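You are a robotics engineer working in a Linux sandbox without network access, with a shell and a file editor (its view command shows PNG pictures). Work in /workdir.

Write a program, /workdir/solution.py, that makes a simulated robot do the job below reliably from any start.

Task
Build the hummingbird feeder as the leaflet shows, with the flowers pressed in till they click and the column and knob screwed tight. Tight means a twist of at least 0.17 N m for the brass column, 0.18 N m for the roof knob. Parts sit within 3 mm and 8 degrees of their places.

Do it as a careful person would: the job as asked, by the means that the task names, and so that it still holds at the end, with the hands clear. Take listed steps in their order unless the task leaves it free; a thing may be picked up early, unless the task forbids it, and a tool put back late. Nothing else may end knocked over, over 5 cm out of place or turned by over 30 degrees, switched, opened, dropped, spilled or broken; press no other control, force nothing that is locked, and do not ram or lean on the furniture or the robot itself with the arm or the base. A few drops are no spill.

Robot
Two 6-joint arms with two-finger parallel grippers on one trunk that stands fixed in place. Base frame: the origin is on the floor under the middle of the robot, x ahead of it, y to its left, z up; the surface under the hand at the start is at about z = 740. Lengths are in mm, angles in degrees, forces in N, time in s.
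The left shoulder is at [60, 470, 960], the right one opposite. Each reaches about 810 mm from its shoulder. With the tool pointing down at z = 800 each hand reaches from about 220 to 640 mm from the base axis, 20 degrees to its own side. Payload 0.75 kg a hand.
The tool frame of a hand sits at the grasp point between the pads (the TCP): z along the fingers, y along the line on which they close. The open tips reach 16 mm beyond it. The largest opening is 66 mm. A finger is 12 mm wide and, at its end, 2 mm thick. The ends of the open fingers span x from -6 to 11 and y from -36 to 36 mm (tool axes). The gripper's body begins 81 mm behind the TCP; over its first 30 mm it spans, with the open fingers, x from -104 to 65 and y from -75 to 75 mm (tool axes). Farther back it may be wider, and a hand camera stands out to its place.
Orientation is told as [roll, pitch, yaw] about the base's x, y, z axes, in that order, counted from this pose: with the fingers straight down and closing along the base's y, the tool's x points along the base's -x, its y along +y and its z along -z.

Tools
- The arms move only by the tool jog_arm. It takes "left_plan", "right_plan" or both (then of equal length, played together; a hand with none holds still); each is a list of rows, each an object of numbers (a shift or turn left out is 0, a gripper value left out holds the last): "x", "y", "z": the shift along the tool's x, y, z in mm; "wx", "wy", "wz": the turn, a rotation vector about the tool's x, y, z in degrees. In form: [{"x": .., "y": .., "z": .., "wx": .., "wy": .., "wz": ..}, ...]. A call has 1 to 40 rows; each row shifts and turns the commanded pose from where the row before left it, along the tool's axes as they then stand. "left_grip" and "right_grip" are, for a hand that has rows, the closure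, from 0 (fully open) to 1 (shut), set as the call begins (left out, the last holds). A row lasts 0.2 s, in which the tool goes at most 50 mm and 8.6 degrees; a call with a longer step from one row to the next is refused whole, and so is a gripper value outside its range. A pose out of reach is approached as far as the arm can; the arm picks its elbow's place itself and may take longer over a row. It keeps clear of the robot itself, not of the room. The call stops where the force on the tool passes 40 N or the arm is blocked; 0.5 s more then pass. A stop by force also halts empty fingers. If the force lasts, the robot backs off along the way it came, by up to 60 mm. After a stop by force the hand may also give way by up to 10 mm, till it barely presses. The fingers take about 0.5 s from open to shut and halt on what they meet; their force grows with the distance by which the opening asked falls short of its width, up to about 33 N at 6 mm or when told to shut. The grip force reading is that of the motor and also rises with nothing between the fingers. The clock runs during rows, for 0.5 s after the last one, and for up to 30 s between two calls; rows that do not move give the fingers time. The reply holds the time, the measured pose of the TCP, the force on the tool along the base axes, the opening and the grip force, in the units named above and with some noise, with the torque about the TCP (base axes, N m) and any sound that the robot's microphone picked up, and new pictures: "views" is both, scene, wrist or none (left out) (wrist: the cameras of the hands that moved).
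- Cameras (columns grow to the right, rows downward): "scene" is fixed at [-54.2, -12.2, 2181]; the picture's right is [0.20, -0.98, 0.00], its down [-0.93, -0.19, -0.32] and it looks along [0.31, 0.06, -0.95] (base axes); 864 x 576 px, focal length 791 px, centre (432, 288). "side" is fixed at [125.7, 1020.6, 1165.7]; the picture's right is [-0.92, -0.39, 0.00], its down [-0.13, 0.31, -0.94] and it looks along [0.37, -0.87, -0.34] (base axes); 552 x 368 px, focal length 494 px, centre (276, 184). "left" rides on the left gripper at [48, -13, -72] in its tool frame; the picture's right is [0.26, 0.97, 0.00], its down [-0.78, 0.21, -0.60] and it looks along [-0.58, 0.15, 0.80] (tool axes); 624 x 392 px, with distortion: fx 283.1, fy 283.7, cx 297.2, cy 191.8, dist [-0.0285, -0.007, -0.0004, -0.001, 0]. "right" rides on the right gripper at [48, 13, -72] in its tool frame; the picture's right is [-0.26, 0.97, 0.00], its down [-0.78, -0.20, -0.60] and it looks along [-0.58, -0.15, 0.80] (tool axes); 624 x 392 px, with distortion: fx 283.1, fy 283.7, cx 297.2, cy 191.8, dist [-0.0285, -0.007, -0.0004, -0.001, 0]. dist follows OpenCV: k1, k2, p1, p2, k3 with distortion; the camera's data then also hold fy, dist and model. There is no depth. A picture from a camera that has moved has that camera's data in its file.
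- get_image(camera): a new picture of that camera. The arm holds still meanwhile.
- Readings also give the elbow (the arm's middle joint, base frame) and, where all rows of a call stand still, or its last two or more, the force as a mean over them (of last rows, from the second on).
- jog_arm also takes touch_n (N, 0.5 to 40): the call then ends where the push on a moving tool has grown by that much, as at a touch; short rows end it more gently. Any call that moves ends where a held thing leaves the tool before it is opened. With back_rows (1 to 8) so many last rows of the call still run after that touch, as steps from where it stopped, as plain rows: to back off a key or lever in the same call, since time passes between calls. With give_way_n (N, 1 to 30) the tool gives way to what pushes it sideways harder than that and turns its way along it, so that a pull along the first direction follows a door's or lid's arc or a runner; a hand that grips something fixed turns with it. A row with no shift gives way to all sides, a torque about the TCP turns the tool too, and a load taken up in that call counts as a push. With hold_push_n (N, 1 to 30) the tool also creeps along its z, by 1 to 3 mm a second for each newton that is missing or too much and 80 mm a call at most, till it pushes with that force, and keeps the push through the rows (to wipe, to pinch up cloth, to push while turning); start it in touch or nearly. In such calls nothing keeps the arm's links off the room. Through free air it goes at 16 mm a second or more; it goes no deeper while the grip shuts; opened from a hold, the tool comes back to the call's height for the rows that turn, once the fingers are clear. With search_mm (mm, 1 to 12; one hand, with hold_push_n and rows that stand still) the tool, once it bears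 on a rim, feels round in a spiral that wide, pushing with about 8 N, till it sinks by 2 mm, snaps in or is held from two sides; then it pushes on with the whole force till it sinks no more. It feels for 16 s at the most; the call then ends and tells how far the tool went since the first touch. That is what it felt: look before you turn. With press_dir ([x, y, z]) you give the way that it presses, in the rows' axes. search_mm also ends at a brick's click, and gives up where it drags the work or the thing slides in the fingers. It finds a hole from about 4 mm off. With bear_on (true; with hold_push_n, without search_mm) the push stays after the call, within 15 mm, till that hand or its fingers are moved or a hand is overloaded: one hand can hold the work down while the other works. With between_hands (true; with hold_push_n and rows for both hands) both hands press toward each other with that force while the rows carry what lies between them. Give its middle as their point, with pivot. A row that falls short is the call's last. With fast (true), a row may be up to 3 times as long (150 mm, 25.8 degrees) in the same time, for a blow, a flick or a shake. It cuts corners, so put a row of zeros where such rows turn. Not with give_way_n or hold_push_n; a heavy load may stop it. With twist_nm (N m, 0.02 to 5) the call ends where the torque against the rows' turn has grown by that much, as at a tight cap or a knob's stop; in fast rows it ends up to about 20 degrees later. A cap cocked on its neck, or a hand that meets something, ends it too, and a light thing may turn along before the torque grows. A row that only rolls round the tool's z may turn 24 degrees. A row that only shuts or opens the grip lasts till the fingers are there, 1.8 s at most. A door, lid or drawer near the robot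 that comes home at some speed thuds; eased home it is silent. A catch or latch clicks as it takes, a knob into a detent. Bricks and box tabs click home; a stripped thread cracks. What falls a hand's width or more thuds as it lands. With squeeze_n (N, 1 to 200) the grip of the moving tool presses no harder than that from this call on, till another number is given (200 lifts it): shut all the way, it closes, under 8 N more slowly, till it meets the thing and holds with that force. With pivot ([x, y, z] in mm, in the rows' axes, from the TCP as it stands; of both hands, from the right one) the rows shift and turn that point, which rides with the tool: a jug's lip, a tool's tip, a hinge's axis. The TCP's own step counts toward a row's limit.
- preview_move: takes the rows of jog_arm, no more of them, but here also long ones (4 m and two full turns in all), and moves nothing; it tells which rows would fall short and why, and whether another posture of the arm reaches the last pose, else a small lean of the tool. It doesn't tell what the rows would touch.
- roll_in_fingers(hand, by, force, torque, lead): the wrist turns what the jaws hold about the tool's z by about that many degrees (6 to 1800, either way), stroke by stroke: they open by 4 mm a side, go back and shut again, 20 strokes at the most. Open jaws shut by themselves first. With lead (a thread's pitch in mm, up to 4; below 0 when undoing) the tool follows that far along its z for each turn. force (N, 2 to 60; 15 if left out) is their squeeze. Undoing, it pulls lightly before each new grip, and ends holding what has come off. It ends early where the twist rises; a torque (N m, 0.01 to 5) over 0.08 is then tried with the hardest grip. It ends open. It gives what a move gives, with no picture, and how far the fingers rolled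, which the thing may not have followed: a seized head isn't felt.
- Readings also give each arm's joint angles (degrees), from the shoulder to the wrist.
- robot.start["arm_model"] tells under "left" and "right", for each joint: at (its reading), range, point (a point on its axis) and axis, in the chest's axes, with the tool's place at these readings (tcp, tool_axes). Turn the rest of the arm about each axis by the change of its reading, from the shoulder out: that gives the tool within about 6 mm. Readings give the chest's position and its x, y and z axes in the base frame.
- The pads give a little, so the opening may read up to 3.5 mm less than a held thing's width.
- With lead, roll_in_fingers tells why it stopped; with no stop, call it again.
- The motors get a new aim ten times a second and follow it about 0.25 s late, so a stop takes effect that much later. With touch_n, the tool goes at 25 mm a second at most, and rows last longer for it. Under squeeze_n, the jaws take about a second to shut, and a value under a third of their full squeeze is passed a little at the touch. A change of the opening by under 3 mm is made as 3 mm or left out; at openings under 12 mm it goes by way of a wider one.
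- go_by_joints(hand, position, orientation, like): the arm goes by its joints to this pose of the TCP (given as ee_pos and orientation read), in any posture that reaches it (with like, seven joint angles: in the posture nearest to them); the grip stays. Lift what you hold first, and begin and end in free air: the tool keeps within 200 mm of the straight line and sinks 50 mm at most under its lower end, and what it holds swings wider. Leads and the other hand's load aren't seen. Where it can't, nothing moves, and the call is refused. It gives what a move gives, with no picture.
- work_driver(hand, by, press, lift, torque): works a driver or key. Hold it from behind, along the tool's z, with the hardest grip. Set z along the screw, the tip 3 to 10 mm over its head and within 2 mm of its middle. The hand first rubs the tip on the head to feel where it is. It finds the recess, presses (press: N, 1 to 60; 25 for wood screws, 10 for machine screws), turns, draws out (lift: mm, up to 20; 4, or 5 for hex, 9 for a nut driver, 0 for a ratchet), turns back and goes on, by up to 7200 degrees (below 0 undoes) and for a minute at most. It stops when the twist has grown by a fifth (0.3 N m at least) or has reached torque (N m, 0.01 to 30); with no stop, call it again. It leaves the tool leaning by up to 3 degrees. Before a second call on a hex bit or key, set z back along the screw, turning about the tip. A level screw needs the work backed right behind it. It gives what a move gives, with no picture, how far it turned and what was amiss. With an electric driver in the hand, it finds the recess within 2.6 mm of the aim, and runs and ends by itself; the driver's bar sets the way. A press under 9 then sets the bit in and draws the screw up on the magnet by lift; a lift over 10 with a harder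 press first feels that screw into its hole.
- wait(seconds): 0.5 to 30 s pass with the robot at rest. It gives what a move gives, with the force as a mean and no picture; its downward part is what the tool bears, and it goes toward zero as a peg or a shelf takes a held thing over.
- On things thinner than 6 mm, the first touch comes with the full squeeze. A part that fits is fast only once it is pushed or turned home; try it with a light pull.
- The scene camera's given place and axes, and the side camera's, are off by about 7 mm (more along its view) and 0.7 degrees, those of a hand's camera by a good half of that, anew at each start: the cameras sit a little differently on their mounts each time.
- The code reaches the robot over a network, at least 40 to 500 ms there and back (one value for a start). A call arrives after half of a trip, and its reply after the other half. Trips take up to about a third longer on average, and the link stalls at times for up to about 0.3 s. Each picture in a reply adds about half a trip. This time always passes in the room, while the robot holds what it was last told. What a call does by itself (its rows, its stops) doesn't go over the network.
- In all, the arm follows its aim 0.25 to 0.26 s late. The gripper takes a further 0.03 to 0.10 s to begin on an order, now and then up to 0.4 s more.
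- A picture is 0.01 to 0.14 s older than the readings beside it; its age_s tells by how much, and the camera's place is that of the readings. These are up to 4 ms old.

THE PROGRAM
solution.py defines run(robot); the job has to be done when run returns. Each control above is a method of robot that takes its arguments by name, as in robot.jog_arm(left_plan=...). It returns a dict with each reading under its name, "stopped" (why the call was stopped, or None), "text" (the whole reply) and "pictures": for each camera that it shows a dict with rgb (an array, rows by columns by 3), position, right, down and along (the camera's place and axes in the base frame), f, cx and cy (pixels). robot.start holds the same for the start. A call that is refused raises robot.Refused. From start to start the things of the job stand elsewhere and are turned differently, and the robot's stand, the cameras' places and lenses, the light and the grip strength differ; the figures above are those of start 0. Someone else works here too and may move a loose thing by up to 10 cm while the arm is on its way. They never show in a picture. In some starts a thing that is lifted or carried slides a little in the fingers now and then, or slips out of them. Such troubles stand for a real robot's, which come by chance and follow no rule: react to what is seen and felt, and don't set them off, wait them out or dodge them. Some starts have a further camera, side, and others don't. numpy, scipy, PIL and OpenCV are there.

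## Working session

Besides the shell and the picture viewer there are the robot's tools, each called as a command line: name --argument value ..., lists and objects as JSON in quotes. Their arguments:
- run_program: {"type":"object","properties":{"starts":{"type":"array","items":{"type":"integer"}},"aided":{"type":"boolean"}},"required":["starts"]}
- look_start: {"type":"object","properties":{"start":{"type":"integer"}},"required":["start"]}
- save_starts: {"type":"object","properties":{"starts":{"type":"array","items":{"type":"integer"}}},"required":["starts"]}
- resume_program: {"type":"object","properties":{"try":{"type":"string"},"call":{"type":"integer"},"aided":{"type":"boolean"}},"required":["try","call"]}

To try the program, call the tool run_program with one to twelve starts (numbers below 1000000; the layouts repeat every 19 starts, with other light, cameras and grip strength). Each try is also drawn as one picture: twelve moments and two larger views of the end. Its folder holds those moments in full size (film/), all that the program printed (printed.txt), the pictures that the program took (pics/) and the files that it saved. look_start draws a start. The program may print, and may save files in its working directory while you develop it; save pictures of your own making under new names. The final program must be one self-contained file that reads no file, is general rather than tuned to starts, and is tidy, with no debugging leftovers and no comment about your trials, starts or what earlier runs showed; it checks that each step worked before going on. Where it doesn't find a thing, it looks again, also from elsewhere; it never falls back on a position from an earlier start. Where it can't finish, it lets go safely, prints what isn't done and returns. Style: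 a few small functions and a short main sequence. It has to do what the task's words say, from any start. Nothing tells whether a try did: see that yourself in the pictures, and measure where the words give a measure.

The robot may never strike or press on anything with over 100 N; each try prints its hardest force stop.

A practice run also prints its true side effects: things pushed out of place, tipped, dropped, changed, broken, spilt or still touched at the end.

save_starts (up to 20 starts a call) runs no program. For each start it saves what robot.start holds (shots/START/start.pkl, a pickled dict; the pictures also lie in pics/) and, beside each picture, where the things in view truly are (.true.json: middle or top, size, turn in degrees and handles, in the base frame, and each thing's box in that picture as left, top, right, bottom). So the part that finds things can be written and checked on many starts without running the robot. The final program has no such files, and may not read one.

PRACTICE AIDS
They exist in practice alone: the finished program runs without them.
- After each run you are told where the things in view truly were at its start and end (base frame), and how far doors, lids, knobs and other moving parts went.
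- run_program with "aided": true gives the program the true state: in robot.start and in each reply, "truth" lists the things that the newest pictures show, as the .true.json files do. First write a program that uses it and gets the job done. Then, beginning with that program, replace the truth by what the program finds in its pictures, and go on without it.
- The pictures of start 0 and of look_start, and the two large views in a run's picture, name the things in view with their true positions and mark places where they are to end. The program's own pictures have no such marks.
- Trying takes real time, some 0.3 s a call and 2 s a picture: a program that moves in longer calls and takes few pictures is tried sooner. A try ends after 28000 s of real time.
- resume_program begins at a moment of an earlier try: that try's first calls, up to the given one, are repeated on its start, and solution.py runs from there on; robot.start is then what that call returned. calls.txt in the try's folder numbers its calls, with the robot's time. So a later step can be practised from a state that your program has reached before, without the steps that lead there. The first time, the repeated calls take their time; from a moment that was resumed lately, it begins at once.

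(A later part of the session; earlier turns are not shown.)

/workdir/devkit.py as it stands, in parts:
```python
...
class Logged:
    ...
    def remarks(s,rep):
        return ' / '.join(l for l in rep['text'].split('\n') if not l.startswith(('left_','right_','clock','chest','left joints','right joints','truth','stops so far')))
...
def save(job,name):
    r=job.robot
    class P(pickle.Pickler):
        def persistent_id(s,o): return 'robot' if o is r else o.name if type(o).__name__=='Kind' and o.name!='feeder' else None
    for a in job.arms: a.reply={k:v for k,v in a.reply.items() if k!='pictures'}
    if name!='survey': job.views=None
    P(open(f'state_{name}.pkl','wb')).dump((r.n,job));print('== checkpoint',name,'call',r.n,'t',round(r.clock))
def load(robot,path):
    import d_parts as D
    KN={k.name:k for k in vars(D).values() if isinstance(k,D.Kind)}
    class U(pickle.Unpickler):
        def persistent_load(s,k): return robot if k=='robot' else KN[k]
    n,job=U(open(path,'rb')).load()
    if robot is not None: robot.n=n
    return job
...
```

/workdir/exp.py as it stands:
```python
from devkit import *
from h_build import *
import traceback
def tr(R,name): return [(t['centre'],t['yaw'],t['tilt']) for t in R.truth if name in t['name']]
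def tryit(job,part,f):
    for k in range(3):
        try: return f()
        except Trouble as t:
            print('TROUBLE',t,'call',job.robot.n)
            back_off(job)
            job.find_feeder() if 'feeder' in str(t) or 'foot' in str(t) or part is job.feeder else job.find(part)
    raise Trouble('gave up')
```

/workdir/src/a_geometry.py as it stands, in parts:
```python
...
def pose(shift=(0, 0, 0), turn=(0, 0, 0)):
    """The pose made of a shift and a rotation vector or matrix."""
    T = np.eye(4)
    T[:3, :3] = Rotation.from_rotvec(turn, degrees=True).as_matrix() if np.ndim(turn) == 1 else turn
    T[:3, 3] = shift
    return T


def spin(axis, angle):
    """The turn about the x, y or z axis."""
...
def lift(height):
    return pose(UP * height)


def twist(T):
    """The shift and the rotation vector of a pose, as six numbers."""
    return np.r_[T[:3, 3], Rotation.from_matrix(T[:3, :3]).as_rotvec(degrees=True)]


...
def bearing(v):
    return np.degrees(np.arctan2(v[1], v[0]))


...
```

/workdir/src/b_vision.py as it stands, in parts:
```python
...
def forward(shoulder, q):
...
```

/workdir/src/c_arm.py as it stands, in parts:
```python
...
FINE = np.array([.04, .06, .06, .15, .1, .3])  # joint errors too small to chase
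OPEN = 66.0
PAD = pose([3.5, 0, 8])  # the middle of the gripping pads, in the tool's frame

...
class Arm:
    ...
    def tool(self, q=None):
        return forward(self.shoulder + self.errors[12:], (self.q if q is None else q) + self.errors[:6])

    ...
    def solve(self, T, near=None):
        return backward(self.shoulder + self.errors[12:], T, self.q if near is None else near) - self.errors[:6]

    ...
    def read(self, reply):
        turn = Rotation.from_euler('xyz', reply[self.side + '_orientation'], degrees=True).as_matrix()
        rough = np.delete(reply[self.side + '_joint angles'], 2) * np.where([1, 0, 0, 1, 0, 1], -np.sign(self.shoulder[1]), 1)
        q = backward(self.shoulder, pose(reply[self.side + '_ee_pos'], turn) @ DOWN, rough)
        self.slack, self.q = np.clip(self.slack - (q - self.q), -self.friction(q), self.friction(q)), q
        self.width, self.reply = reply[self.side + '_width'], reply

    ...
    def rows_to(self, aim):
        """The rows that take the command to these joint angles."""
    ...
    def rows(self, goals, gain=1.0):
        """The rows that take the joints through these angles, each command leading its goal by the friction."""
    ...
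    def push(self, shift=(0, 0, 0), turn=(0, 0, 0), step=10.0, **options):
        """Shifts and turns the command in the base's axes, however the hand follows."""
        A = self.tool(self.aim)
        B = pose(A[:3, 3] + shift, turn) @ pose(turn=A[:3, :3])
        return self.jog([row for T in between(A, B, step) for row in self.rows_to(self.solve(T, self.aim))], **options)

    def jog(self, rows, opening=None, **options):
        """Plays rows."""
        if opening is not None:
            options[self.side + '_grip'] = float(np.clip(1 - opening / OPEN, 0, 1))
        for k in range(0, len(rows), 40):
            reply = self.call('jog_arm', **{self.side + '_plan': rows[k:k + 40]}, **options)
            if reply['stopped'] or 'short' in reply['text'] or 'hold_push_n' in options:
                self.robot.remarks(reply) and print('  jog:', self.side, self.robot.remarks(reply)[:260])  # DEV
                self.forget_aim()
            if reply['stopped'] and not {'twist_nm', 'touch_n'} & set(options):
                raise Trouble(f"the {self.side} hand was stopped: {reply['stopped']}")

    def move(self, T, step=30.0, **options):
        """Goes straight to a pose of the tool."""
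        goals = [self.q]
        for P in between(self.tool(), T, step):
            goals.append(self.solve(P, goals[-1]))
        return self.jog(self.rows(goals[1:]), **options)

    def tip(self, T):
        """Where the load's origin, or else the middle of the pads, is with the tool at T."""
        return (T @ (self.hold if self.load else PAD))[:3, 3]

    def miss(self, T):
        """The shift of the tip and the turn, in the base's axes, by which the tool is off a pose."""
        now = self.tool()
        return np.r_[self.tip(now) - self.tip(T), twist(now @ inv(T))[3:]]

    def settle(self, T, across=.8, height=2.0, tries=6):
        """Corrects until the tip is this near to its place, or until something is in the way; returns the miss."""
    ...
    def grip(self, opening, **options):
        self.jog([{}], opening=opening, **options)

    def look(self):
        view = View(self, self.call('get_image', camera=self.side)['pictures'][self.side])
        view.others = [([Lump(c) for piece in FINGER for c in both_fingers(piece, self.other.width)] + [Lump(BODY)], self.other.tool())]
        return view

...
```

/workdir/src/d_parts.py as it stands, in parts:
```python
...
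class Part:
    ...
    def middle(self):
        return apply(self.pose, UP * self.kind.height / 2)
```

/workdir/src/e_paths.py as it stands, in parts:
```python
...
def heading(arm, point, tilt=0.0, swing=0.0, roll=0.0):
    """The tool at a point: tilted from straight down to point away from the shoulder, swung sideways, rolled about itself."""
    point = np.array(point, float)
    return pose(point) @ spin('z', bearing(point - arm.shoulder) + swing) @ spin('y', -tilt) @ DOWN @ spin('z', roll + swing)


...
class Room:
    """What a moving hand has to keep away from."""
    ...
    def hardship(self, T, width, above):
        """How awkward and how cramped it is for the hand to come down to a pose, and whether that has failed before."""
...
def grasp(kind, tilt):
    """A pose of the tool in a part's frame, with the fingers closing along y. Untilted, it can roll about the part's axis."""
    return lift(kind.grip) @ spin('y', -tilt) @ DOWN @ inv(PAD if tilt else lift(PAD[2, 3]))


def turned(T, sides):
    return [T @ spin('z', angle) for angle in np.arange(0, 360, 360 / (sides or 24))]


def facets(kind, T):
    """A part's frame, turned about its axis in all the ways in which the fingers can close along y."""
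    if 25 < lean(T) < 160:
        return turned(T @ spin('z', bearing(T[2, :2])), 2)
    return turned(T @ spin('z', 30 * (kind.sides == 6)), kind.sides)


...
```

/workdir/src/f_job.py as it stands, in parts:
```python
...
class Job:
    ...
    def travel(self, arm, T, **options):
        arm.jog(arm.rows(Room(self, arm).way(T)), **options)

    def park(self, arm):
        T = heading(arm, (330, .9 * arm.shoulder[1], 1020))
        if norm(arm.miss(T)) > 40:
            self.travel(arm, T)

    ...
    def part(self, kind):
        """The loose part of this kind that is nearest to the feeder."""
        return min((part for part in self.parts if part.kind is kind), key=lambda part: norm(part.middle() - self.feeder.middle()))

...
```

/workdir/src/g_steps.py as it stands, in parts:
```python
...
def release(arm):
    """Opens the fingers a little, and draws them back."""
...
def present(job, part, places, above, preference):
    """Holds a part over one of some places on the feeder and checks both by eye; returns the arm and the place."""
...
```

```bash
cd /workdir; head -22 runs/027_start0/printed.txt | cut -c1-150; ls runs/027_start0/pics | grep png | tail -22 | tr '\n' ' '; python3 - <<'E'
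import glob,cv2,numpy as np
fs=[f for f in sorted(glob.glob('runs/027_start0/pics/*.png')) if 'left' in f or 'right' in f]
fs=[f for f in fs if int(f.split('/')[-1][:3])>500][:6]
print(fs)
ims=[cv2.imread(f) for f in fs]
cv2.imwrite('v/a.png',cv2.resize(np.vstack([np.hstack(ims[:3]),np.hstack(ims[3:])]),None,fx=.8,fy=.8,interpolation=cv2.INTER_AREA))
E
```

```text
  site [520.49  31.68] -> [380.7  64. ] [517. 623.] 20.0 1365.0
  plan feeder left tilt 30 final cost 0 here 0 [-45.  42.  60.   7.  50.   2.] [-48.  20.  97. -15.  40.  43.]
  track [-0.86  0.44] -0.9 0.49
  gripped 7.1 [-0.1   0.01  0.25] [-0.11  0.01  0.32]
   drag [-133.8   27.2   -1.4   -1.    -0.9    1. ] [-0.1, 0.4, -10.0] 7.3
   drag [-121.6   18.3   -6.1   -1.1    0.1    0.6] [12.9, -9.0, -3.9] 7.3
   drag [-101.    13.5   -9.8   -1.1    0.7    0.6] [11.7, -7.3, -2.9] 7.7
   drag [-75.1  12.1 -10.2  -1.    0.8   0.2] [11.0, -7.1, -1.4] 7.1
   drag [-52.9   9.2  -9.5  -0.7   1.2   0. ] [9.8, -6.2, -0.9] 7.8
   drag [-26.6   4.3  -4.5  -0.8   1.1   0.2] [9.6, -6.2, -1.8] 8.5
   drag [-4.1 -0.6  0.5 -1.1  0.7 -0.6] [9.8, -6.9, -4.8] 8.1
   drag [-0.6 -0.4  1.2 -1.3  0.8 -0.1] [9.6, -6.8, -5.5] 8.3
  track [-2.95 -6.98] -1.1 0.18
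TROUBLE the feeder is not where it was call 513
  found feeder [486.7  -11.31 740.5 ] 0.42
  track [-1.   -0.15] -0.6 0.43
  site [485.7  -11.46] -> [388.7  64. ] [522. 627.] 19.0 1120.0
  plan feeder right tilt 30 final cost 0 here 0 [ 51.  41.  61. -13.  49.  30.] [ 62.  40.  62. -11.  48.  24.]
  track [ 1.57 -0.24] 0.3 0.41
  gripped 7.3 [2.15 0.53 4.28] [2.22 1.03 3.17]
   drag [-89.9  82.5  -2.1   1.7  -2.   -0.2] [-1.5, -3.6, -3.2] 7.1
   drag [-73.   71.3  -0.8   2.5  -2.1  -0.7] [-1.5, -4.0, -3.3] 7.1
532_right.png 535_left.png 560_left.png 562_right.png 571_left.png 574_right.png 577_right.png 614_left.png 617_right.png 620_left.png 628_left.png 632_right.png ['runs/027_start0/pics/532_right.png', 'runs/027_start0/pics/535_left.png', 'runs/027_start0/pics/560_left.png', 'runs/027_start0/pics/562_right.png', 'runs/027_start0/pics/571_left.png', 'runs/027_start0/pics/574_right.png']
```

View /workdir/v/a.png

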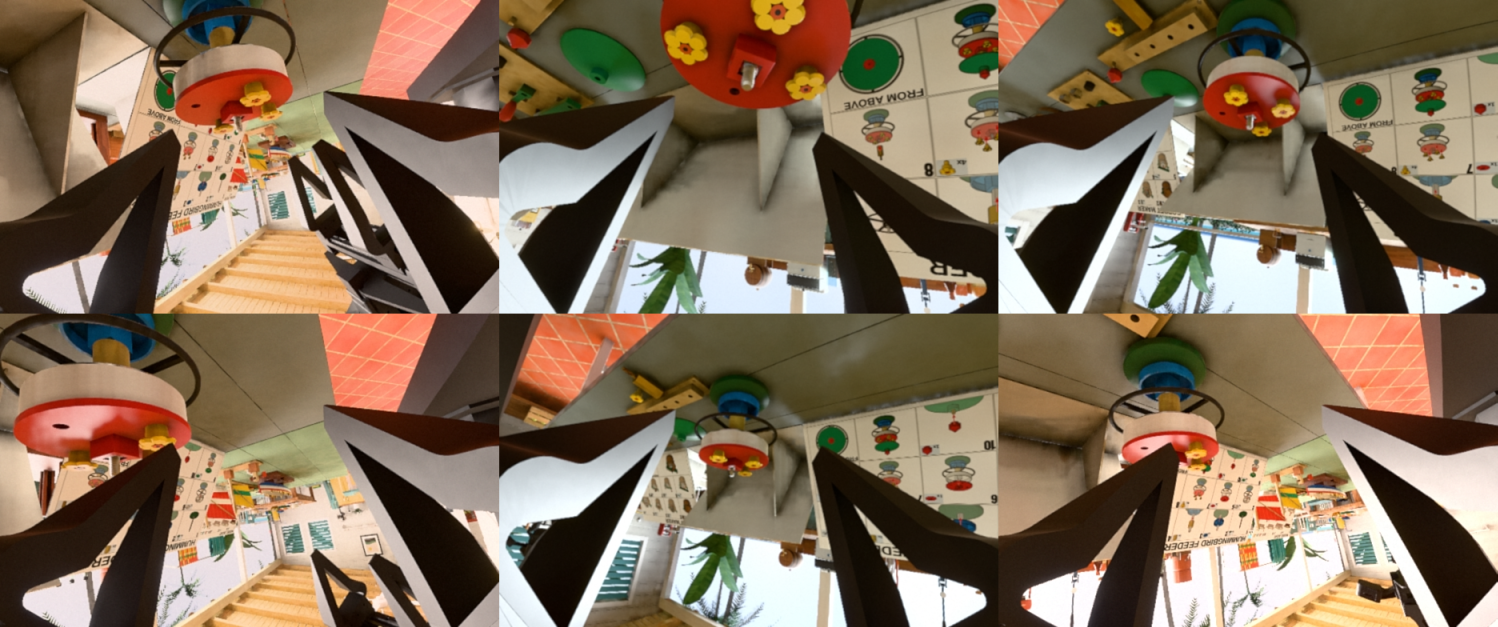

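```bash
cd /workdir
cat > t5.py <<'E'
from exp import *
D=np.loadtxt('runs/027_start0/trace.txt')
def jac(q):
    T=forward(0*UP,q);return np.array([np.r_[(forward(0*UP,q+e*.01)-T)[:3,3]/1000,np.radians(twist(forward(0*UP,q+e*.01)@inv(T))[3:])] for e in np.eye(6)]).T/np.radians(.01)
tau=np.array([jac(d[2:8]).T@d[14:20] for d in D]);lag=D[:,8:14]-D[:,2:8]
for j in range(6):
    A=np.c_[lag[:,j],D[:,1],1-D[:,1]];ok=np.abs(lag[:,j])>1e-6;c=np.linalg.lstsq(A[ok],-tau[ok,j],rcond=None)[0];print(j,c,(A@c+tau[:,j])[ok].std().round(3),tau[:,j].std().round(3),lag[:,j].std().round(2))
for d,t,l in list(zip(D,tau,lag))[:30]: print(int(d[0]),l,-t)
E
python3 t5.py
```

```text
0 [ 1.32 -0.2   0.78] 0.959 1.292 0.52
1 [1.47 0.09 1.  ] 2.239 3.053 1.27
2 [ 1.3   0.64 -0.42] 1.692 1.904 0.72
3 [0.41 0.16 0.28] 0.322 0.471 0.75
4 [ 0.58  0.5  -0.45] 1.118 1.279 0.61
5 [ 0.03 -0.03  0.05] 0.07 0.082 0.65
485 [-0.35 -0.18  0.16 -0.95 -0.32  0.19] [ 0.   -0.1   0.77 -0.06  0.68 -0.03]
486 [ 0.25 -0.56 -0.4  -0.94 -0.26  0.91] [ 0.37  0.12  1.62 -0.    1.17 -0.02]
488 [ 0.23  1.14 -1.32 -0.78 -0.22  0.87] [ 0.48 -0.18 -1.95  0.13 -1.56 -0.03]
489 [-0.05  0.92 -0.87 -0.36 -0.13  0.12] [-0.61 -0.77 -2.08 -0.12 -1.34 -0.02]
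490 [-0.08  1.1  -1.21 -0.4  -0.16 -0.2 ] [-0.41 -0.75 -2.26 -0.01 -1.66  0.01]
491 [-0.13  0.8  -0.41 -0.61 -0.25  0.17] [-0.01  0.31 -1.44  0.   -1.23 -0.02]
492 [-0.12 -1.76 -0.15 -0.51 -0.35  0.46] [ 0.06 -1.08  0.12 -0.02  0.51 -0.05]
493 [ 0.07 -1.88  0.1  -0.39 -0.47  0.39] [-0.13 -0.26  1.07 -0.07  1.   -0.01]
494 [ 0.13 -1.95  0.35 -0.4  -0.61  0.05] [ 0.03  0.28  2.39 -0.09  1.81  0.  ]
495 [ 0.08 -1.94  0.37 -0.4  -0.72 -0.05] [ 0.38  0.39  2.29  0.04  1.66 -0.01]
496 [ 0.07 -1.65 -0.28 -0.33  0.05 -0.1 ] [ 0.81  0.16  2.36  0.11  1.71 -0.01]
497 [ 0.12 -1.78 -0.67 -0.42  0.35  0.04] [-0.38 -3.27 -0.91 -0.06  0.58 -0.02]
498 [ 0.07 -1.89 -0.9  -0.38  0.09  0.02] [ 0.03 -4.07 -2.34  0.01 -0.29 -0.07]
499 [ 0.05 -2.08 -1.16 -0.3   0.12 -0.05] [-0.07 -6.02 -3.66  0.04 -0.69 -0.08]
500 [-0.69 -2.43  0.   -0.73 -0.03 -0.57] [-1.53 -1.63  2.42 -0.71  2.34 -0.13]
501 [-0.89 -2.15  0.36 -1.   -0.34 -0.75] [-1.91 -1.15  2.41 -0.89  1.97 -0.15]
502 [-0.68 -1.77  0.39 -1.18 -0.58 -0.21] [-1.87 -0.26  2.97 -0.82  1.96 -0.1 ]
503 [-0.73 -1.54  0.41 -1.47 -0.45  0.09] [-1.9  -0.07  2.79 -0.9   1.59 -0.1 ]
504 [-0.74 -1.48 -0.01 -1.25 -0.24 -0.15] [-1.97 -0.56  2.47 -0.84  1.34 -0.07]
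505 [-0.74 -1.98  0.11 -1.42 -0.52  0.63] [-2.   -2.    1.69 -0.68  1.15  0.03]
506 [-0.6  -2.08  0.12 -1.81 -0.58  0.96] [-1.94 -2.25  1.5  -0.62  1.17  0.03]
507 [ 0.12 -0.58  0.32 -1.49 -0.37  1.17] [-0.38  1.65  3.02 -0.43  1.17 -0.03]
508 [ 0.05 -0.52 -0.24 -1.38 -0.07  1.23] [0.29 0.21 1.36 0.   0.67 0.03]
509 [-0.05 -1.28  0.1  -0.96 -0.13  0.62] [ 0.04 -0.66  1.02 -0.1   0.84 -0.03]
510 [ 0.5  -1.09 -0.66 -1.46 -0.08  1.39] [ 0.11 -1.68 -1.33  0.11 -0.21 -0.04]
512 [-0.37  0.44 -0.19  0.4  -0.84 -0.65] [-0.43 -0.08 -1.25  0.11 -0.76  0.03]
514 [ 0.55 -0.95 -0.3  -1.28 -0.37  1.23] [ 0.08 -0.86  0.16  0.    0.44 -0.  ]
515 [ 0.73 -1.22 -0.36 -1.45 -0.45  1.5 ] [ 0.03 -1.37 -0.91  0.1  -0.06  0.01]
516 [ 0.72 -1.17 -0.35 -1.4  -0.41  1.54] [ 0.01 -1.32 -0.74  0.03  0.06 -0.02]
517 [-0.42  0.37  0.    0.44 -0.71 -0.76] [ 0.05  0.36 -0.67  0.11 -0.45  0.04]
```

```bash
cd /workdir; cat > solution.py <<'E'
import sys
sys.path.insert(0,'/workdir')
from exp import *
def run(robot):
    R=Logged(robot);job=load(R,'/workdir/runs/026_start0/state_f2.pkl')
    for a in job.arms: a.read(robot.start)
    a=job.arms[0];job.park(a.other)
    for tilt,swing in((35,0),(30,45),(-10,0)):
        T=heading(a,(480,270,740),tilt,swing,-swing)@lift(-16)
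        job.travel(a,lift(30)@T,opening=0);a.settle(lift(5)@T)
        a.move(lift(-3)@T,step=3);print('from',R.n)
        for k in range(4): a.push(-8*UP,step=3)
        for d in((6,0),(-12,0),(6,6),(0,-12),(0,6)): a.push([*d,0],step=3)
        for k in range(4): a.push(8*UP,step=3)
        print('to',R.n);a.move(lift(40)@T)
E
```

```text
(no output)
```

resume_program --try "026_start0" --call 484 --aided true

```text
start 0: the program crashed; ended at 902 s after 9 calls; force stops 1, the hardest at 47 N; side effects: none; picture: runs/028_start0/film.png
truly, at the start (base frame, mm): feeder foot middle [535.0, 43.0, 824.0], turned -90.0 degrees; ant moat middle [390.0, 308.0, 757.0], turned -125.0 degrees; bamboo spacer middle [503.0, 305.0, 757.0], turned 70.0 degrees; perch ring middle [500.0, 472.0, 750.0], turned 92.0 degrees; nectar basin middle [546.0, 194.0, 754.0], turned -86.0 degrees; feeder cover middle [549.0, -109.0, 750.0], turned -86.0 degrees; feeder roof middle [538.0, -267.0, 757.0], turned -90.0 degrees; feeder flower middle [363.0, -202.0, 753.0], turned 90.0 degrees; feeder flower middle [428.0, 136.0, 753.0], turned 38.0 degrees; feeder flower middle [327.0, -88.0, 753.0], turned -63.0 degrees; feeder flower middle [404.0, 34.0, 753.0], turned -102.0 degrees; brass column middle [346.0, -154.0, 751.0], turned -180.0 degrees; roof knob middle [436.0, -325.0, 763.0], turned 165.0 degrees; shaft cap middle [435.0, -441.0, 758.0], turned -90.0 degrees; crab trap leaflet middle [731.0, -157.0, 873.0], turned 90.0 degrees
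truly, at the end (base frame, mm): feeder foot middle [519.0, 39.0, 824.0], turned -131.0 degrees; ant moat middle [519.0, 39.0, 775.0], turned -134.0 degrees; bamboo spacer middle [518.0, 40.0, 809.0], turned 11.0 degrees; perch ring middle [519.0, 39.0, 836.0], turned -40.0 degrees; nectar basin middle [519.0, 39.0, 860.0], turned -46.0 degrees; feeder cover middle [519.0, 39.0, 884.0], turned -137.0 degrees; feeder roof middle [538.0, -267.0, 757.0], turned -90.0 degrees; feeder flower middle [363.0, -202.0, 753.0], turned 90.0 degrees; feeder flower middle [489.0, 71.0, 880.0], turned -13.0 degrees; feeder flower middle [487.0, 10.0, 880.0], turned -31.0 degrees; feeder flower middle [550.0, 69.0, 880.0], turned -179.0 degrees; brass column middle [346.0, -154.0, 751.0], turned -180.0 degrees; roof knob middle [436.0, -325.0, 763.0], turned 165.0 degrees; hummingbird feeder leaflet middle [729.0, 267.0, 873.0], turned -90.0 degrees; shaft cap middle [435.0, -441.0, 758.0], turned -90.0 degrees; steel thumb nut middle [435.0, -511.0, 757.0], turned -90.0 degrees
  jog: left stopped in row 4 (left hand): the force on the tool passed its limit at 47 N (the readings are from after the stop); the commanded pose is now the measured one
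Traceback (most recent call last):
  File "solution.py", line 11, in run
    a.move(lift(-3)@T,step=3);print('from',R.n)
    ~~~~~~^^^^^^^^^^^^^^^^^^^
  File "/workdir/src/c_arm.py", line 116, in move
    return self.jog(self.rows(goals[1:]), **options)
           ~~~~~~~~^^^^^^^^^^^^^^^^^^^^^^^^^^^^^^^^^
  File "/workdir/src/c_arm.py", line 109, in jog
    raise Trouble(f"the {self.side} hand was stopped: {reply['stopped']}")
a_geometry.Trouble: the left hand was stopped: stopped in row 4 (left hand): the force on the tool passed its limit at 47 N (the readings are from after the stop); the commanded pose is now the measured one
```

```bash
cd /workdir; cut -c1-190 runs/028_start0/calls.log; cat runs/028_start0/trace.txt | awk '{printf "%d ",$1; for(i=3;i<=8;i++) printf "%.2f ",$(i+6)-$i; print ""}'
```

```text
485 887.3 jog_arm {'right_plan': 15} | [337.0, -410.8, 1023.8] [1.3, -2.3, 9.1] [3.3, 2.0, 1.5] [0.05, -0.07, 0.03] 65.9 0.1 | None 
486 893.9 jog_arm {'left_plan': 28, 'left_grip': 1.0} | [463.3, 259.0, 783.4] [5.1, -33.7, -36.9] [0.9, -0.4, 2.9] [0.08, 0.06, 0.0] 0.0 25.3 | None 
487 894.9 jog_arm {'left_plan': 1} | [460.1, 260.5, 760.4] [5.0, -33.2, -36.9] [1.3, -0.8, 2.3] [0.04, 0.14, 0.0] 0.0 24.8 | None 
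488 896.0 jog_arm {'left_plan': 1} | [457.7, 261.4, 753.7] [4.5, -32.6, -36.8] [-6.1, 1.4, 5.8] [0.09, 0.2, 0.06] 0.0 25.5 | None 
489 897.1 jog_arm {'left_plan': 1} | [458.0, 261.1, 753.6] [4.8, -32.7, -37.2] [-9.0, 5.3, 11.7] [0.16, 0.27, 0.03] 0.0 25.4 | None 
490 898.2 jog_arm {'left_plan': 1} | [458.3, 260.6, 753.7] [4.9, -32.9, -37.3] [-11.4, 6.4, 15.3] [0.16, 0.26, 0.0] 0.0 25.2 | None 
491 899.4 jog_arm {'left_plan': 1} | [458.5, 261.0, 753.7] [4.4, -32.9, -36.8] [-15.2, 7.4, 15.3] [0.03, 0.07, 0.04] 0.0 25.5 | None 
492 900.5 jog_arm {'left_plan': 1} | [458.5, 260.9, 753.7] [4.7, -32.8, -37.3] [-14.0, 6.9, 18.5] [0.11, 0.26, -0.01] 0.0 25.1 | None 
493 902.1 jog_arm {'left_plan': 4} | [459.1, 260.7, 753.6] [5.1, -33.0, -37.5] [-3.6, 4.1, 3.1] [0.01, -0.09, -0.03] 0.1 0.3 | stopped in row 4 (left hand): the force on the tool passed its 
485 -0.20 -0.13 0.22 -1.06 -0.34 0.56 
486 0.02 0.79 0.08 -0.73 -0.07 0.67 
487 0.16 0.90 -0.20 2.55 0.24 -2.58 
488 0.06 1.00 -0.54 0.84 -0.27 -0.73 
489 -0.19 1.26 -0.62 1.37 -0.38 -1.36 
490 -0.05 1.50 -0.71 2.29 -0.26 -2.32 
491 -0.08 1.75 -0.77 -0.19 -0.04 0.35 
492 -0.28 2.00 -0.78 -1.43 -0.28 1.33 
493 -0.18 3.68 -1.06 0.43 -1.32 -0.87 
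```

```bash
cd /workdir; python3 - <<'E'
s=open('src/c_arm.py').read()
s=s.replace("""OPEN = 66.0
""","""STIFFNESS = np.array([2.5, 5, 5, 1.5, 2.5, .5])  # of the joints, in N m a degree
OPEN = 66.0
""")
s=s.replace('''    def jog(self, rows''','''    def yielding(self, force):
        """By how much the joints' command has to lead for the tip to exert a force."""
        travel = np.array([self.tip(self.tool(self.q + np.degrees(e) / 1000)) for e in np.eye(6)]) - self.tip(self.tool())
        return travel @ force / STIFFNESS

    def press(self, force):
        """Presses down by so many newtons more."""
        self.jog([row for step in 3 * [self.yielding(-force / 3 * UP)] for row in self.rows_to(self.aim + step)])

    def jog(self, rows''')
open('src/c_arm.py','w').write(s)
E
cat > solution.py <<'E'
import sys
sys.path.insert(0,'/workdir')
from exp import *
def run(robot):
    R=Logged(robot);job=load(R,'/workdir/runs/026_start0/state_f2.pkl')
    for a in job.arms: a.read(robot.start)
    a=job.arms[0];job.park(a.other)
    for p,tilt,swing in(((520,200,740),15,0),((480,200,740),25,45),((400,200,740),-15,0)):
        T=heading(a,p,tilt,swing,-swing)@lift(-16)
        job.travel(a,lift(30)@T,opening=0);a.settle(lift(12)@T)
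        a.move(lift(1)@T,step=3);print('from',R.n,a.q)
        for k in range(4): a.press(6)
        for d in((7,0),(-14,0),(7,7),(0,-14),(0,7)): a.jog(a.rows_to(a.aim+a.yielding(np.array([*d,0])))+[{}])
        for k in range(4): a.press(-6)
        print('to',R.n);a.move(lift(40)@T)
E
```

```text
(no output)
```

resume_program --try "026_start0" --call 484 --aided true

```text
start 0: the program ran to its end; ended at 976 s after 62 calls; force stops 0; side effects: none; picture: runs/029_start0/film.png
truly, at the start (base frame, mm): feeder foot middle [535.0, 43.0, 824.0], turned -90.0 degrees; ant moat middle [390.0, 308.0, 757.0], turned -125.0 degrees; bamboo spacer middle [503.0, 305.0, 757.0], turned 70.0 degrees; perch ring middle [500.0, 472.0, 750.0], turned 92.0 degrees; nectar basin middle [546.0, 194.0, 754.0], turned -86.0 degrees; feeder cover middle [549.0, -109.0, 750.0], turned -86.0 degrees; feeder roof middle [538.0, -267.0, 757.0], turned -90.0 degrees; feeder flower middle [363.0, -202.0, 753.0], turned 90.0 degrees; feeder flower middle [428.0, 136.0, 753.0], turned 38.0 degrees; feeder flower middle [327.0, -88.0, 753.0], turned -63.0 degrees; feeder flower middle [404.0, 34.0, 753.0], turned -102.0 degrees; brass column middle [346.0, -154.0, 751.0], turned -180.0 degrees; roof knob middle [436.0, -325.0, 763.0], turned 165.0 degrees; shaft cap middle [435.0, -441.0, 758.0], turned -90.0 degrees; crab trap leaflet middle [731.0, -157.0, 873.0], turned 90.0 degrees
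truly, at the end (base frame, mm): feeder foot middle [519.0, 39.0, 824.0], turned -131.0 degrees; ant moat middle [519.0, 39.0, 775.0], turned -134.0 degrees; bamboo spacer middle [518.0, 40.0, 809.0], turned 11.0 degrees; perch ring middle [519.0, 39.0, 836.0], turned -38.0 degrees; nectar basin middle [519.0, 38.0, 860.0], turned -41.0 degrees; feeder cover middle [519.0, 38.0, 884.0], turned -131.0 degrees; feeder roof middle [538.0, -267.0, 757.0], turned -90.0 degrees; feeder flower middle [363.0, -202.0, 753.0], turned 90.0 degrees; feeder flower middle [486.0, 66.0, 880.0], turned -7.0 degrees; feeder flower middle [491.0, 6.0, 881.0], turned -25.0 degrees; feeder flower middle [547.0, 71.0, 880.0], turned -173.0 degrees; brass column middle [346.0, -154.0, 751.0], turned -180.0 degrees; roof knob middle [436.0, -325.0, 763.0], turned 165.0 degrees; shaft cap middle [435.0, -441.0, 758.0], turned -90.0 degrees; steel thumb nut middle [435.0, -511.0, 757.0], turned -90.0 degrees; little crank middle [500.0, -529.0, 781.0], turned -90.0 degrees
from 493 [-32.26  42.66  87.17   7.27  36.17   1.07]
to 506
from 514 [-43.02  38.96  97.88  45.05  35.44 -82.15]
to 527
from 532 [-40.11  44.76  83.13   6.71  68.96   1.42]
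to 545
```

```bash
cd /workdir; cat runs/029_start0/trace.txt | awk '{printf "%d ",$1; for(i=3;i<=8;i++) printf "%5.2f ",$(i+6)-$i; printf "| "; for(i=15;i<=20;i++) printf "%s ",$i; print ""}' > /tmp/x; cut -d'|' -f2 runs/029_start0/calls.log | cut -d']' -f1 | paste /tmp/x -
```

```text
485 -0.20 -0.13  0.22 -1.06 -0.34  0.56 | 3.3 2.0 1.5 0.05 -0.07 0.03 	 [337.0, -410.8, 1023.8
486 -0.10  0.91  0.16 -0.30 -0.69  0.30 | 0.9 -0.2 2.4 0.05 0.06 0.04 	 [513.6, 202.1, 788.3
487 -0.22  0.90 -0.35 -0.23 -0.10  0.52 | -0.7 1.0 1.7 0.07 0.08 0.02 	 [510.2, 203.8, 767.1
488 -0.21  0.83 -0.51 -0.18 -0.43  0.36 | -4.4 3.4 2.0 0.06 0.04 -0.01 	 [509.7, 203.8, 762.8
489 -0.08  0.86 -0.66 -0.20 -0.17  0.03 | -4.7 2.6 0.7 0.12 0.09 0.03 	 [509.7, 203.7, 762.5
490 -0.10  0.39 -0.45 -0.11 -0.14 -0.07 | -4.6 1.7 1.0 -0.04 -0.08 -0.01 	 [511.6, 202.6, 763.8
491 -0.18 -0.19 -0.00  0.03 -0.15 -0.17 | 3.6 -1.5 -0.5 0.03 0.04 -0.03 	 [511.6, 202.6, 763.8
492 -0.18 -0.18  0.05  0.16 -0.09 -0.26 | 3.0 -2.0 -1.1 0.01 0.1 -0.02 	 [511.4, 202.7, 763.6
493 -0.12  0.99 -0.37 -0.10  0.31 -0.02 | 1.5 -0.8 2.3 0.04 0.14 0.01 	 [513.1, 201.6, 755.0
494 -0.12  1.63 -0.03 -0.11  0.44 -0.02 | -0.7 0.0 8.3 -0.05 0.04 0.01 	 [513.1, 201.6, 755.0
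495 -0.14  2.30  0.22 -0.11  0.73 -0.02 | 2.0 -1.3 15.6 -0.14 -0.14 0.05 	 [513.2, 201.7, 755.0
496 -0.16  2.95  0.54 -0.06  0.88 -0.18 | 5.8 -3.3 21.6 0.05 0.22 0.07 	 [513.2, 201.8, 755.0
497 -0.11  3.61  0.90 -0.33  0.97  0.27 | 7.3 -3.3 23.4 -0.04 0.11 0.07 	 [513.3, 201.9, 755.2
498  0.67  3.34  0.45 -0.08  0.46  0.45 | -1.2 -4.1 20.5 -0.04 0.21 0.03 	 [513.3, 201.8, 755.2
499 -0.92  3.87  1.36 -0.47  1.44  0.17 | 15.2 -3.8 27.4 0.0 0.08 0.14 	 [513.3, 202.1, 755.2
500  1.07  3.76  1.20  0.63  1.22  0.03 | 3.6 -8.6 25.4 -0.14 0.01 0.0 	 [513.2, 201.9, 755.2
501 -1.36  3.37  0.80 -1.03  0.47  0.51 | -3.0 10.0 24.5 -0.08 -0.07 0.06 	 [513.6, 201.9, 755.2
502 -0.07  3.54  1.05 -0.55  0.78  0.57 | 1.7 0.6 26.6 0.1 0.17 0.03 	 [513.5, 201.9, 755.2
503 -0.10  2.82  0.93 -0.34  0.32  0.34 | 2.4 -0.9 20.4 0.03 0.19 0.02 	 [513.5, 201.9, 755.2
504 -0.08  2.17  0.57 -0.35  0.20  0.37 | 2.3 -0.6 13.6 0.01 -0.05 0.01 	 [513.4, 201.8, 755.1
505 -0.13  1.51  0.24 -0.16  0.09  0.18 | -2.7 1.7 11.9 -0.05 0.0 0.0 	 [513.4, 201.8, 754.9
506  0.01  0.86 -0.11 -0.68 -0.02  0.63 | -3.8 2.6 9.0 -0.09 -0.06 -0.01 	 [513.4, 201.6, 754.9
507  0.02 -1.21 -0.83 -0.31  0.73  0.14 | 3.3 -0.6 -3.5 -0.06 -0.1 -0.05 	 [501.7, 209.2, 768.5
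508 -0.06 -0.41 -0.13 -0.33 -0.12  0.32 | 1.9 -2.3 -1.5 0.09 0.1 0.08 	 [474.3, 195.6, 785.7
509  0.08  0.81  0.15 -0.25 -0.51  0.75 | -0.3 -0.6 2.0 0.07 0.08 0.09 	 [474.7, 194.5, 773.9
510  0.23  0.73  0.13 -0.36 -0.40  0.80 | 0.5 -1.6 1.5 0.1 0.05 0.1 	 [473.5, 193.9, 769.0
511  0.38 -0.63  0.07 -0.58 -0.51  0.99 | 1.7 -1.7 -0.5 0.11 0.05 0.09 	 [473.2, 194.3, 768.4
512  0.35 -0.85 -0.15  0.01 -0.56  0.44 | -1.2 0.0 -2.4 0.06 -0.01 0.01 	 [473.6, 194.5, 768.5
513  0.24 -0.88  0.19  0.13 -0.45  0.28 | 1.5 -1.8 -2.2 0.0 0.0 0.04 	 [474.5, 194.5, 769.1
514  0.15  1.38 -0.18 -0.05 -0.70  0.08 | -7.1 5.9 10.8 -0.03 0.19 -0.04 	 [475.5, 194.4, 762.3
515  0.24  1.94  0.12 -0.63 -0.77  0.52 | -6.3 2.2 19.3 0.2 0.2 0.15 	 [475.6, 194.3, 762.4
516  0.25  2.57  0.32 -1.07 -0.64  0.68 | -6.5 2.0 22.3 -0.15 0.17 -0.08 	 [475.6, 194.4, 762.5
517  0.21  3.21  0.54 -1.29 -0.47  0.68 | -1.5 0.0 28.6 0.02 0.18 0.17 	 [475.6, 194.5, 762.5
518  0.19  3.87  0.70 -1.72 -0.27  0.91 | 1.4 -2.3 31.9 -0.08 0.14 0.16 	 [475.6, 194.6, 762.6
519  0.97  3.63  0.29 -1.26 -0.44  0.91 | -3.9 -2.6 29.4 0.01 0.21 0.11 	 [475.6, 194.5, 762.5
520 -0.56  4.11  1.07 -2.39 -0.07  1.12 | 6.0 2.4 32.1 -0.28 -0.01 -0.04 	 [475.7, 194.7, 762.7
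521  1.38  4.10  1.02 -1.75  0.31  1.16 | 0.0 -8.6 30.3 -0.12 0.08 0.07 	 [475.6, 194.6, 762.8
522 -1.00  3.69  0.26 -1.94 -0.68  0.72 | -3.2 11.0 30.2 -0.08 -0.02 -0.09 	 [475.7, 194.6, 762.5
523  0.17  3.86  0.75 -1.53 -0.30  0.54 | -3.1 1.1 29.4 -0.13 0.03 -0.08 	 [475.6, 194.6, 762.6
524  0.10  3.27  0.52 -0.90 -0.32  0.14 | -1.8 -0.7 24.9 -0.16 0.15 0.02 	 [475.6, 194.6, 762.5
525  0.12  2.66  0.21 -0.72 -0.34  0.17 | -3.9 0.9 18.8 0.02 0.18 0.04 	 [475.5, 194.5, 762.4
526  0.16  2.06 -0.12 -0.73 -0.35  0.40 | -8.4 4.3 18.2 -0.11 0.15 -0.05 	 [475.5, 194.3, 762.4
527  0.20  1.43 -0.38 -0.55 -0.50  0.44 | -7.5 5.2 11.1 -0.1 0.1 -0.05 	 [475.4, 194.3, 762.3
528  0.05 -1.46 -0.71 -0.84  0.50  1.05 | 0.9 -0.8 -3.6 -0.11 -0.05 -0.11 	 [467.0, 201.5, 770.9
529  0.06  0.05 -0.06 -0.37 -0.11  0.43 | -3.3 3.1 -0.4 -0.09 -0.16 -0.05 	 [405.8, 204.8, 789.4
530 -0.01  1.09 -0.18 -0.23  0.03  0.13 | 1.4 -1.3 2.4 0.04 0.13 0.02 	 [407.1, 205.9, 777.2
531 -0.29  1.02 -0.52 -0.13  0.03 -0.11 | -2.0 1.9 3.1 0.1 0.1 0.01 	 [405.4, 207.9, 768.5
532 -0.39  1.21 -0.65 -0.06  0.10 -0.03 | -2.6 2.3 3.9 -0.09 -0.04 0.0 	 [405.3, 207.6, 756.6
533 -0.38  1.61 -0.24 -0.09 -0.23  0.17 | -5.0 5.5 13.0 -0.29 -0.18 0.07 	 [405.5, 207.5, 756.5
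534 -0.29  2.12 -0.01 -0.32 -0.40  0.53 | -3.8 4.1 16.9 -0.36 -0.14 0.14 	 [405.6, 207.5, 756.6
535 -0.30  2.66  0.19 -0.32 -0.52  0.52 | -1.5 4.3 22.7 -0.33 -0.14 0.19 	 [405.6, 207.6, 756.6
536 -0.30  3.25  0.30 -0.32 -0.53  0.54 | -3.2 3.4 26.1 -0.29 -0.2 0.11 	 [405.6, 207.6, 756.7
537  0.46  2.99 -0.07  0.24 -0.98  0.57 | -8.0 1.2 26.5 -0.13 0.05 0.13 	 [405.7, 207.5, 756.6
538 -1.04  3.49  0.69 -0.99 -0.07  0.56 | 6.7 2.3 31.0 -0.37 -0.22 0.25 	 [405.7, 207.8, 756.7
539  0.65  3.47  0.59  0.38 -0.16  0.57 | 0.3 -6.4 25.9 -0.22 0.03 0.17 	 [405.5, 207.7, 756.8
540 -1.26  3.05 -0.01 -1.03 -0.88  0.49 | -2.6 10.6 28.7 -0.11 -0.06 0.17 	 [405.7, 207.6, 756.6
541 -0.31  3.24  0.32 -0.32 -0.54  0.53 | -3.5 5.5 28.4 -0.35 -0.17 0.13 	 [405.7, 207.6, 756.7
542 -0.30  2.64  0.21 -0.32 -0.53  0.52 | -3.8 4.2 23.3 -0.41 -0.21 0.13 	 [405.7, 207.6, 756.6
543 -0.29  2.11  0.02 -0.32 -0.41  0.52 | -7.2 7.7 18.7 -0.49 -0.26 0.12 	 [405.7, 207.5, 756.6
544 -0.25  1.51 -0.09 -0.38 -0.41  0.67 | -5.1 4.7 15.7 -0.44 -0.22 0.15 	 [405.6, 207.4, 756.5
545 -0.23  0.99 -0.31 -0.38 -0.27  0.69 | -5.3 6.7 6.7 -0.48 -0.33 0.12 	 [405.5, 207.3, 756.5
546 -0.05 -1.77 -0.37 -0.29  0.25  0.71 | 1.2 -0.4 -3.0 -0.03 -0.11 -0.01 	 [397.0, 209.1, 773.2
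```

```bash
cd /workdir; sed -i 's/STIFFNESS = np.array(\[2.5, 5, 5, 1.5, 2.5, .5\])/STIFFNESS = np.array([2.3, 4.8, 5.5, 1.8, 2.8, .5])/' src/c_arm.py
cat > solution.py <<'E'
import sys
sys.path.insert(0,'/workdir')
from exp import *
def run(robot):
    R=Logged(robot);job=load(R,'/workdir/runs/026_start0/state_f2.pkl')
    for a in job.arms: a.read(robot.start)
    p=job.part(COLUMN)
    a,place=present(job,p,turned(lift(STUD),0),25,lambda t:abs(abs(t)-55)/3)
    job.place=place;save(job,'col')
    T=job.feeder.pose@place@inv(a.hold)
    st=lambda tag:print(tag,R.n,a.miss(T).round(1),a.reply[a.side+'_wrist_force'],a.reply[a.side+'_moment'],a.width,R.remarks(a.reply))
    a.settle(lift(12)@T,1.2,4);a.move(lift(4)@T,step=3);a.settle(lift(4)@T,.5);st('hover')
    a.move(lift(-1)@T,step=2);st('down')
    for k in range(4): a.press(3);st('press')
    a.other.look();a.look();save(job,'col2')
E
```

```text
(no output)
```

resume_program --try "026_start0" --call 484 --aided true

```text
start 0: the program ran to its end; ended at 939 s after 25 calls; force stops 0; side effects: wfeeder column is still touched; picture: runs/030_start0/film.png
truly, at the start (base frame, mm): feeder foot middle [535.0, 43.0, 824.0], turned -90.0 degrees; ant moat middle [390.0, 308.0, 757.0], turned -125.0 degrees; bamboo spacer middle [503.0, 305.0, 757.0], turned 70.0 degrees; perch ring middle [500.0, 472.0, 750.0], turned 92.0 degrees; nectar basin middle [546.0, 194.0, 754.0], turned -86.0 degrees; feeder cover middle [549.0, -109.0, 750.0], turned -86.0 degrees; feeder roof middle [538.0, -267.0, 757.0], turned -90.0 degrees; feeder flower middle [363.0, -202.0, 753.0], turned 90.0 degrees; feeder flower middle [428.0, 136.0, 753.0], turned 38.0 degrees; feeder flower middle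 [327.0, -88.0, 753.0], turned -63.0 degrees; feeder flower middle [404.0, 34.0, 753.0], turned -102.0 degrees; brass column middle [346.0, -154.0, 751.0], turned -180.0 degrees; roof knob middle [436.0, -325.0, 763.0], turned 165.0 degrees; shaft cap middle [435.0, -441.0, 758.0], turned -90.0 degrees; crab trap leaflet middle [731.0, -157.0, 873.0], turned 90.0 degrees
truly, at the end (base frame, mm): feeder foot middle [519.0, 39.0, 824.0], turned -131.0 degrees; ant moat middle [519.0, 39.0, 775.0], turned -134.0 degrees; bamboo spacer middle [518.0, 40.0, 809.0], turned 11.0 degrees; perch ring middle [519.0, 39.0, 836.0], turned -40.0 degrees; nectar basin middle [519.0, 39.0, 860.0], turned -46.0 degrees; feeder cover middle [519.0, 39.0, 884.0], turned -136.0 degrees; feeder roof middle [538.0, -267.0, 757.0], turned -90.0 degrees; feeder flower middle [363.0, -202.0, 753.0], turned 90.0 degrees; feeder flower middle [489.0, 70.0, 880.0], turned -12.0 degrees; feeder flower middle [488.0, 10.0, 880.0], turned -31.0 degrees; feeder flower middle [550.0, 69.0, 880.0], turned -178.0 degrees; brass column middle [519.0, 39.0, 941.0], turned -163.0 degrees; roof knob middle [436.0, -325.0, 763.0], turned 165.0 degrees; hummingbird feeder leaflet middle [729.0, 267.0, 873.0], turned -90.0 degrees; crab trap leaflet middle [731.0, -157.0, 873.0], turned 90.0 degrees; wire grille middle [888.0, 277.0, 785.0], turned -180.0 degrees
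  plan column right tilt -70 final cost 46 here 36 [ 55.  31. 112. -38.  28.  90.] [ 60.  45.  71. -88.  38. -72.]
  seen [-1.53 -0.56  1.6  -0.07  1.15 -0.42] 0.71 0.27
  gripped 24.1 [-0.39  0.25  0.85] [0.39 0.89 0.71]
  hold [-0.21  0.03 -0.07 -0.19 -0.19 -0.34] 0.65 24.1
  track [-0.52  0.58] -1.1 0.55
  observed [-0.23 -0.   -0.39] 0.58
== checkpoint col call 497 t 924
hover 502 [-0.5 -0.1  7.2  0.1 -0.2  0. ] [0.2, -1.9, -0.7] [0.03, 0.06, 0.14] 24.1 
down 503 [-0.7 -0.1 -3.  -0.4  0.  -0.2] [-1.6, -3.2, -0.3] [0.0, 0.09, 0.06] 24.1 
press 504 [-0.3  0.2 -9.5 -0.3  0.3 -0.1] [-3.1, -4.7, 1.2] [0.14, -0.03, 0.12] 24.1 
press 505 [-0.4  0.2 -9.5 -0.3  0.2 -0.2] [-1.1, -1.8, 3.0] [0.01, 0.16, -0.19] 24.1 
press 506 [-0.3  0.2 -9.6 -0.3  0.2 -0.2] [2.4, 1.0, 7.7] [0.28, -0.08, 0.19] 24.1 
press 507 [-0.3  0.2 -9.6 -0.3  0.2 -0.2] [3.2, 1.7, 9.7] [0.17, -0.14, 0.13] 24.1 
== checkpoint col2 call 509 t 938
```

```bash
cd /workdir; cat > solution.py <<'E'
import sys
sys.path.insert(0,'/workdir')
from exp import *
def run(robot):
    R=Logged(robot);job=load(R,'/workdir/runs/030_start0/state_col2.pkl')
    for a in job.arms: a.read(robot.start)
    a=job.arms[1];p=a.load
    a.press(-10);release(a);job.park(a)
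    a=job.arms[0];room=Room(job,a,but=p)
    opts=[(max(room.hardship(F@spin('z',-s)@grasp(COLUMN,t),32,5) for s in(0,30,60))+abs(t)/3,t,F) for F in facets(COLUMN,p.pose) for t in range(0,65,5)]
    c,t,F=min(opts,key=first);print('tilt',t,c)
    G=inv(p.pose)@F@grasp(COLUMN,t)
    job.travel(a,p.pose@G@lift(-65),opening=OPEN);v=a.look()
    T,sc=fit(COLUMN.solids,p.pose,pose(p.middle()),[(v,HERE)],[3,3,.7,.5,.5,4],(4,3,2,1.5,1,1));print(twist(inv(p.pose)@T),sc)
    F=T@inv(p.pose)@F;F=pose(F[:3,3],bearing(F[:,0])*UP);G=grasp(COLUMN,t)
    a.move(F@G@lift(-25),opening=36);a.settle(F@G@lift(-25),1.2,4);a.move(F@G,step=8)
    for k in range(16):
        a.settle(F@G,.8,2);m0=a.miss(F@G);a.grip(0);w=a.width;a.press(5);m1=a.miss(F@G);z=m1[2];log=[]
        for h in (0,30):
            a.jog(a.rows([a.solve(lift(z)@F@spin('z',-s)@G) for s in np.arange(h+5,h+31,5)]))
            log+=[a.miss(F@spin('z',-h-30)@G).round(1)[[0,1,2,5]],a.reply['left_moment'][2],R.remarks(a.reply)]
        z=a.miss(F@spin('z',-60)@G)[2]
        a.look();print(k,R.n,m0[:3].round(1),w,m1[:3].round(1),*log,tr(R,'column')[:1],tr(R,'foot')[:1])
        a.press(-5);a.grip(36);F=lift(min(0,z)*.7)@F
        a.jog(a.rows([a.solve(F@spin('z',-s)@G) for s in np.arange(52,-1,-7.4)]))
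    a.move(a.tool()@lift(-50))
E
```

```text
(no output)
```

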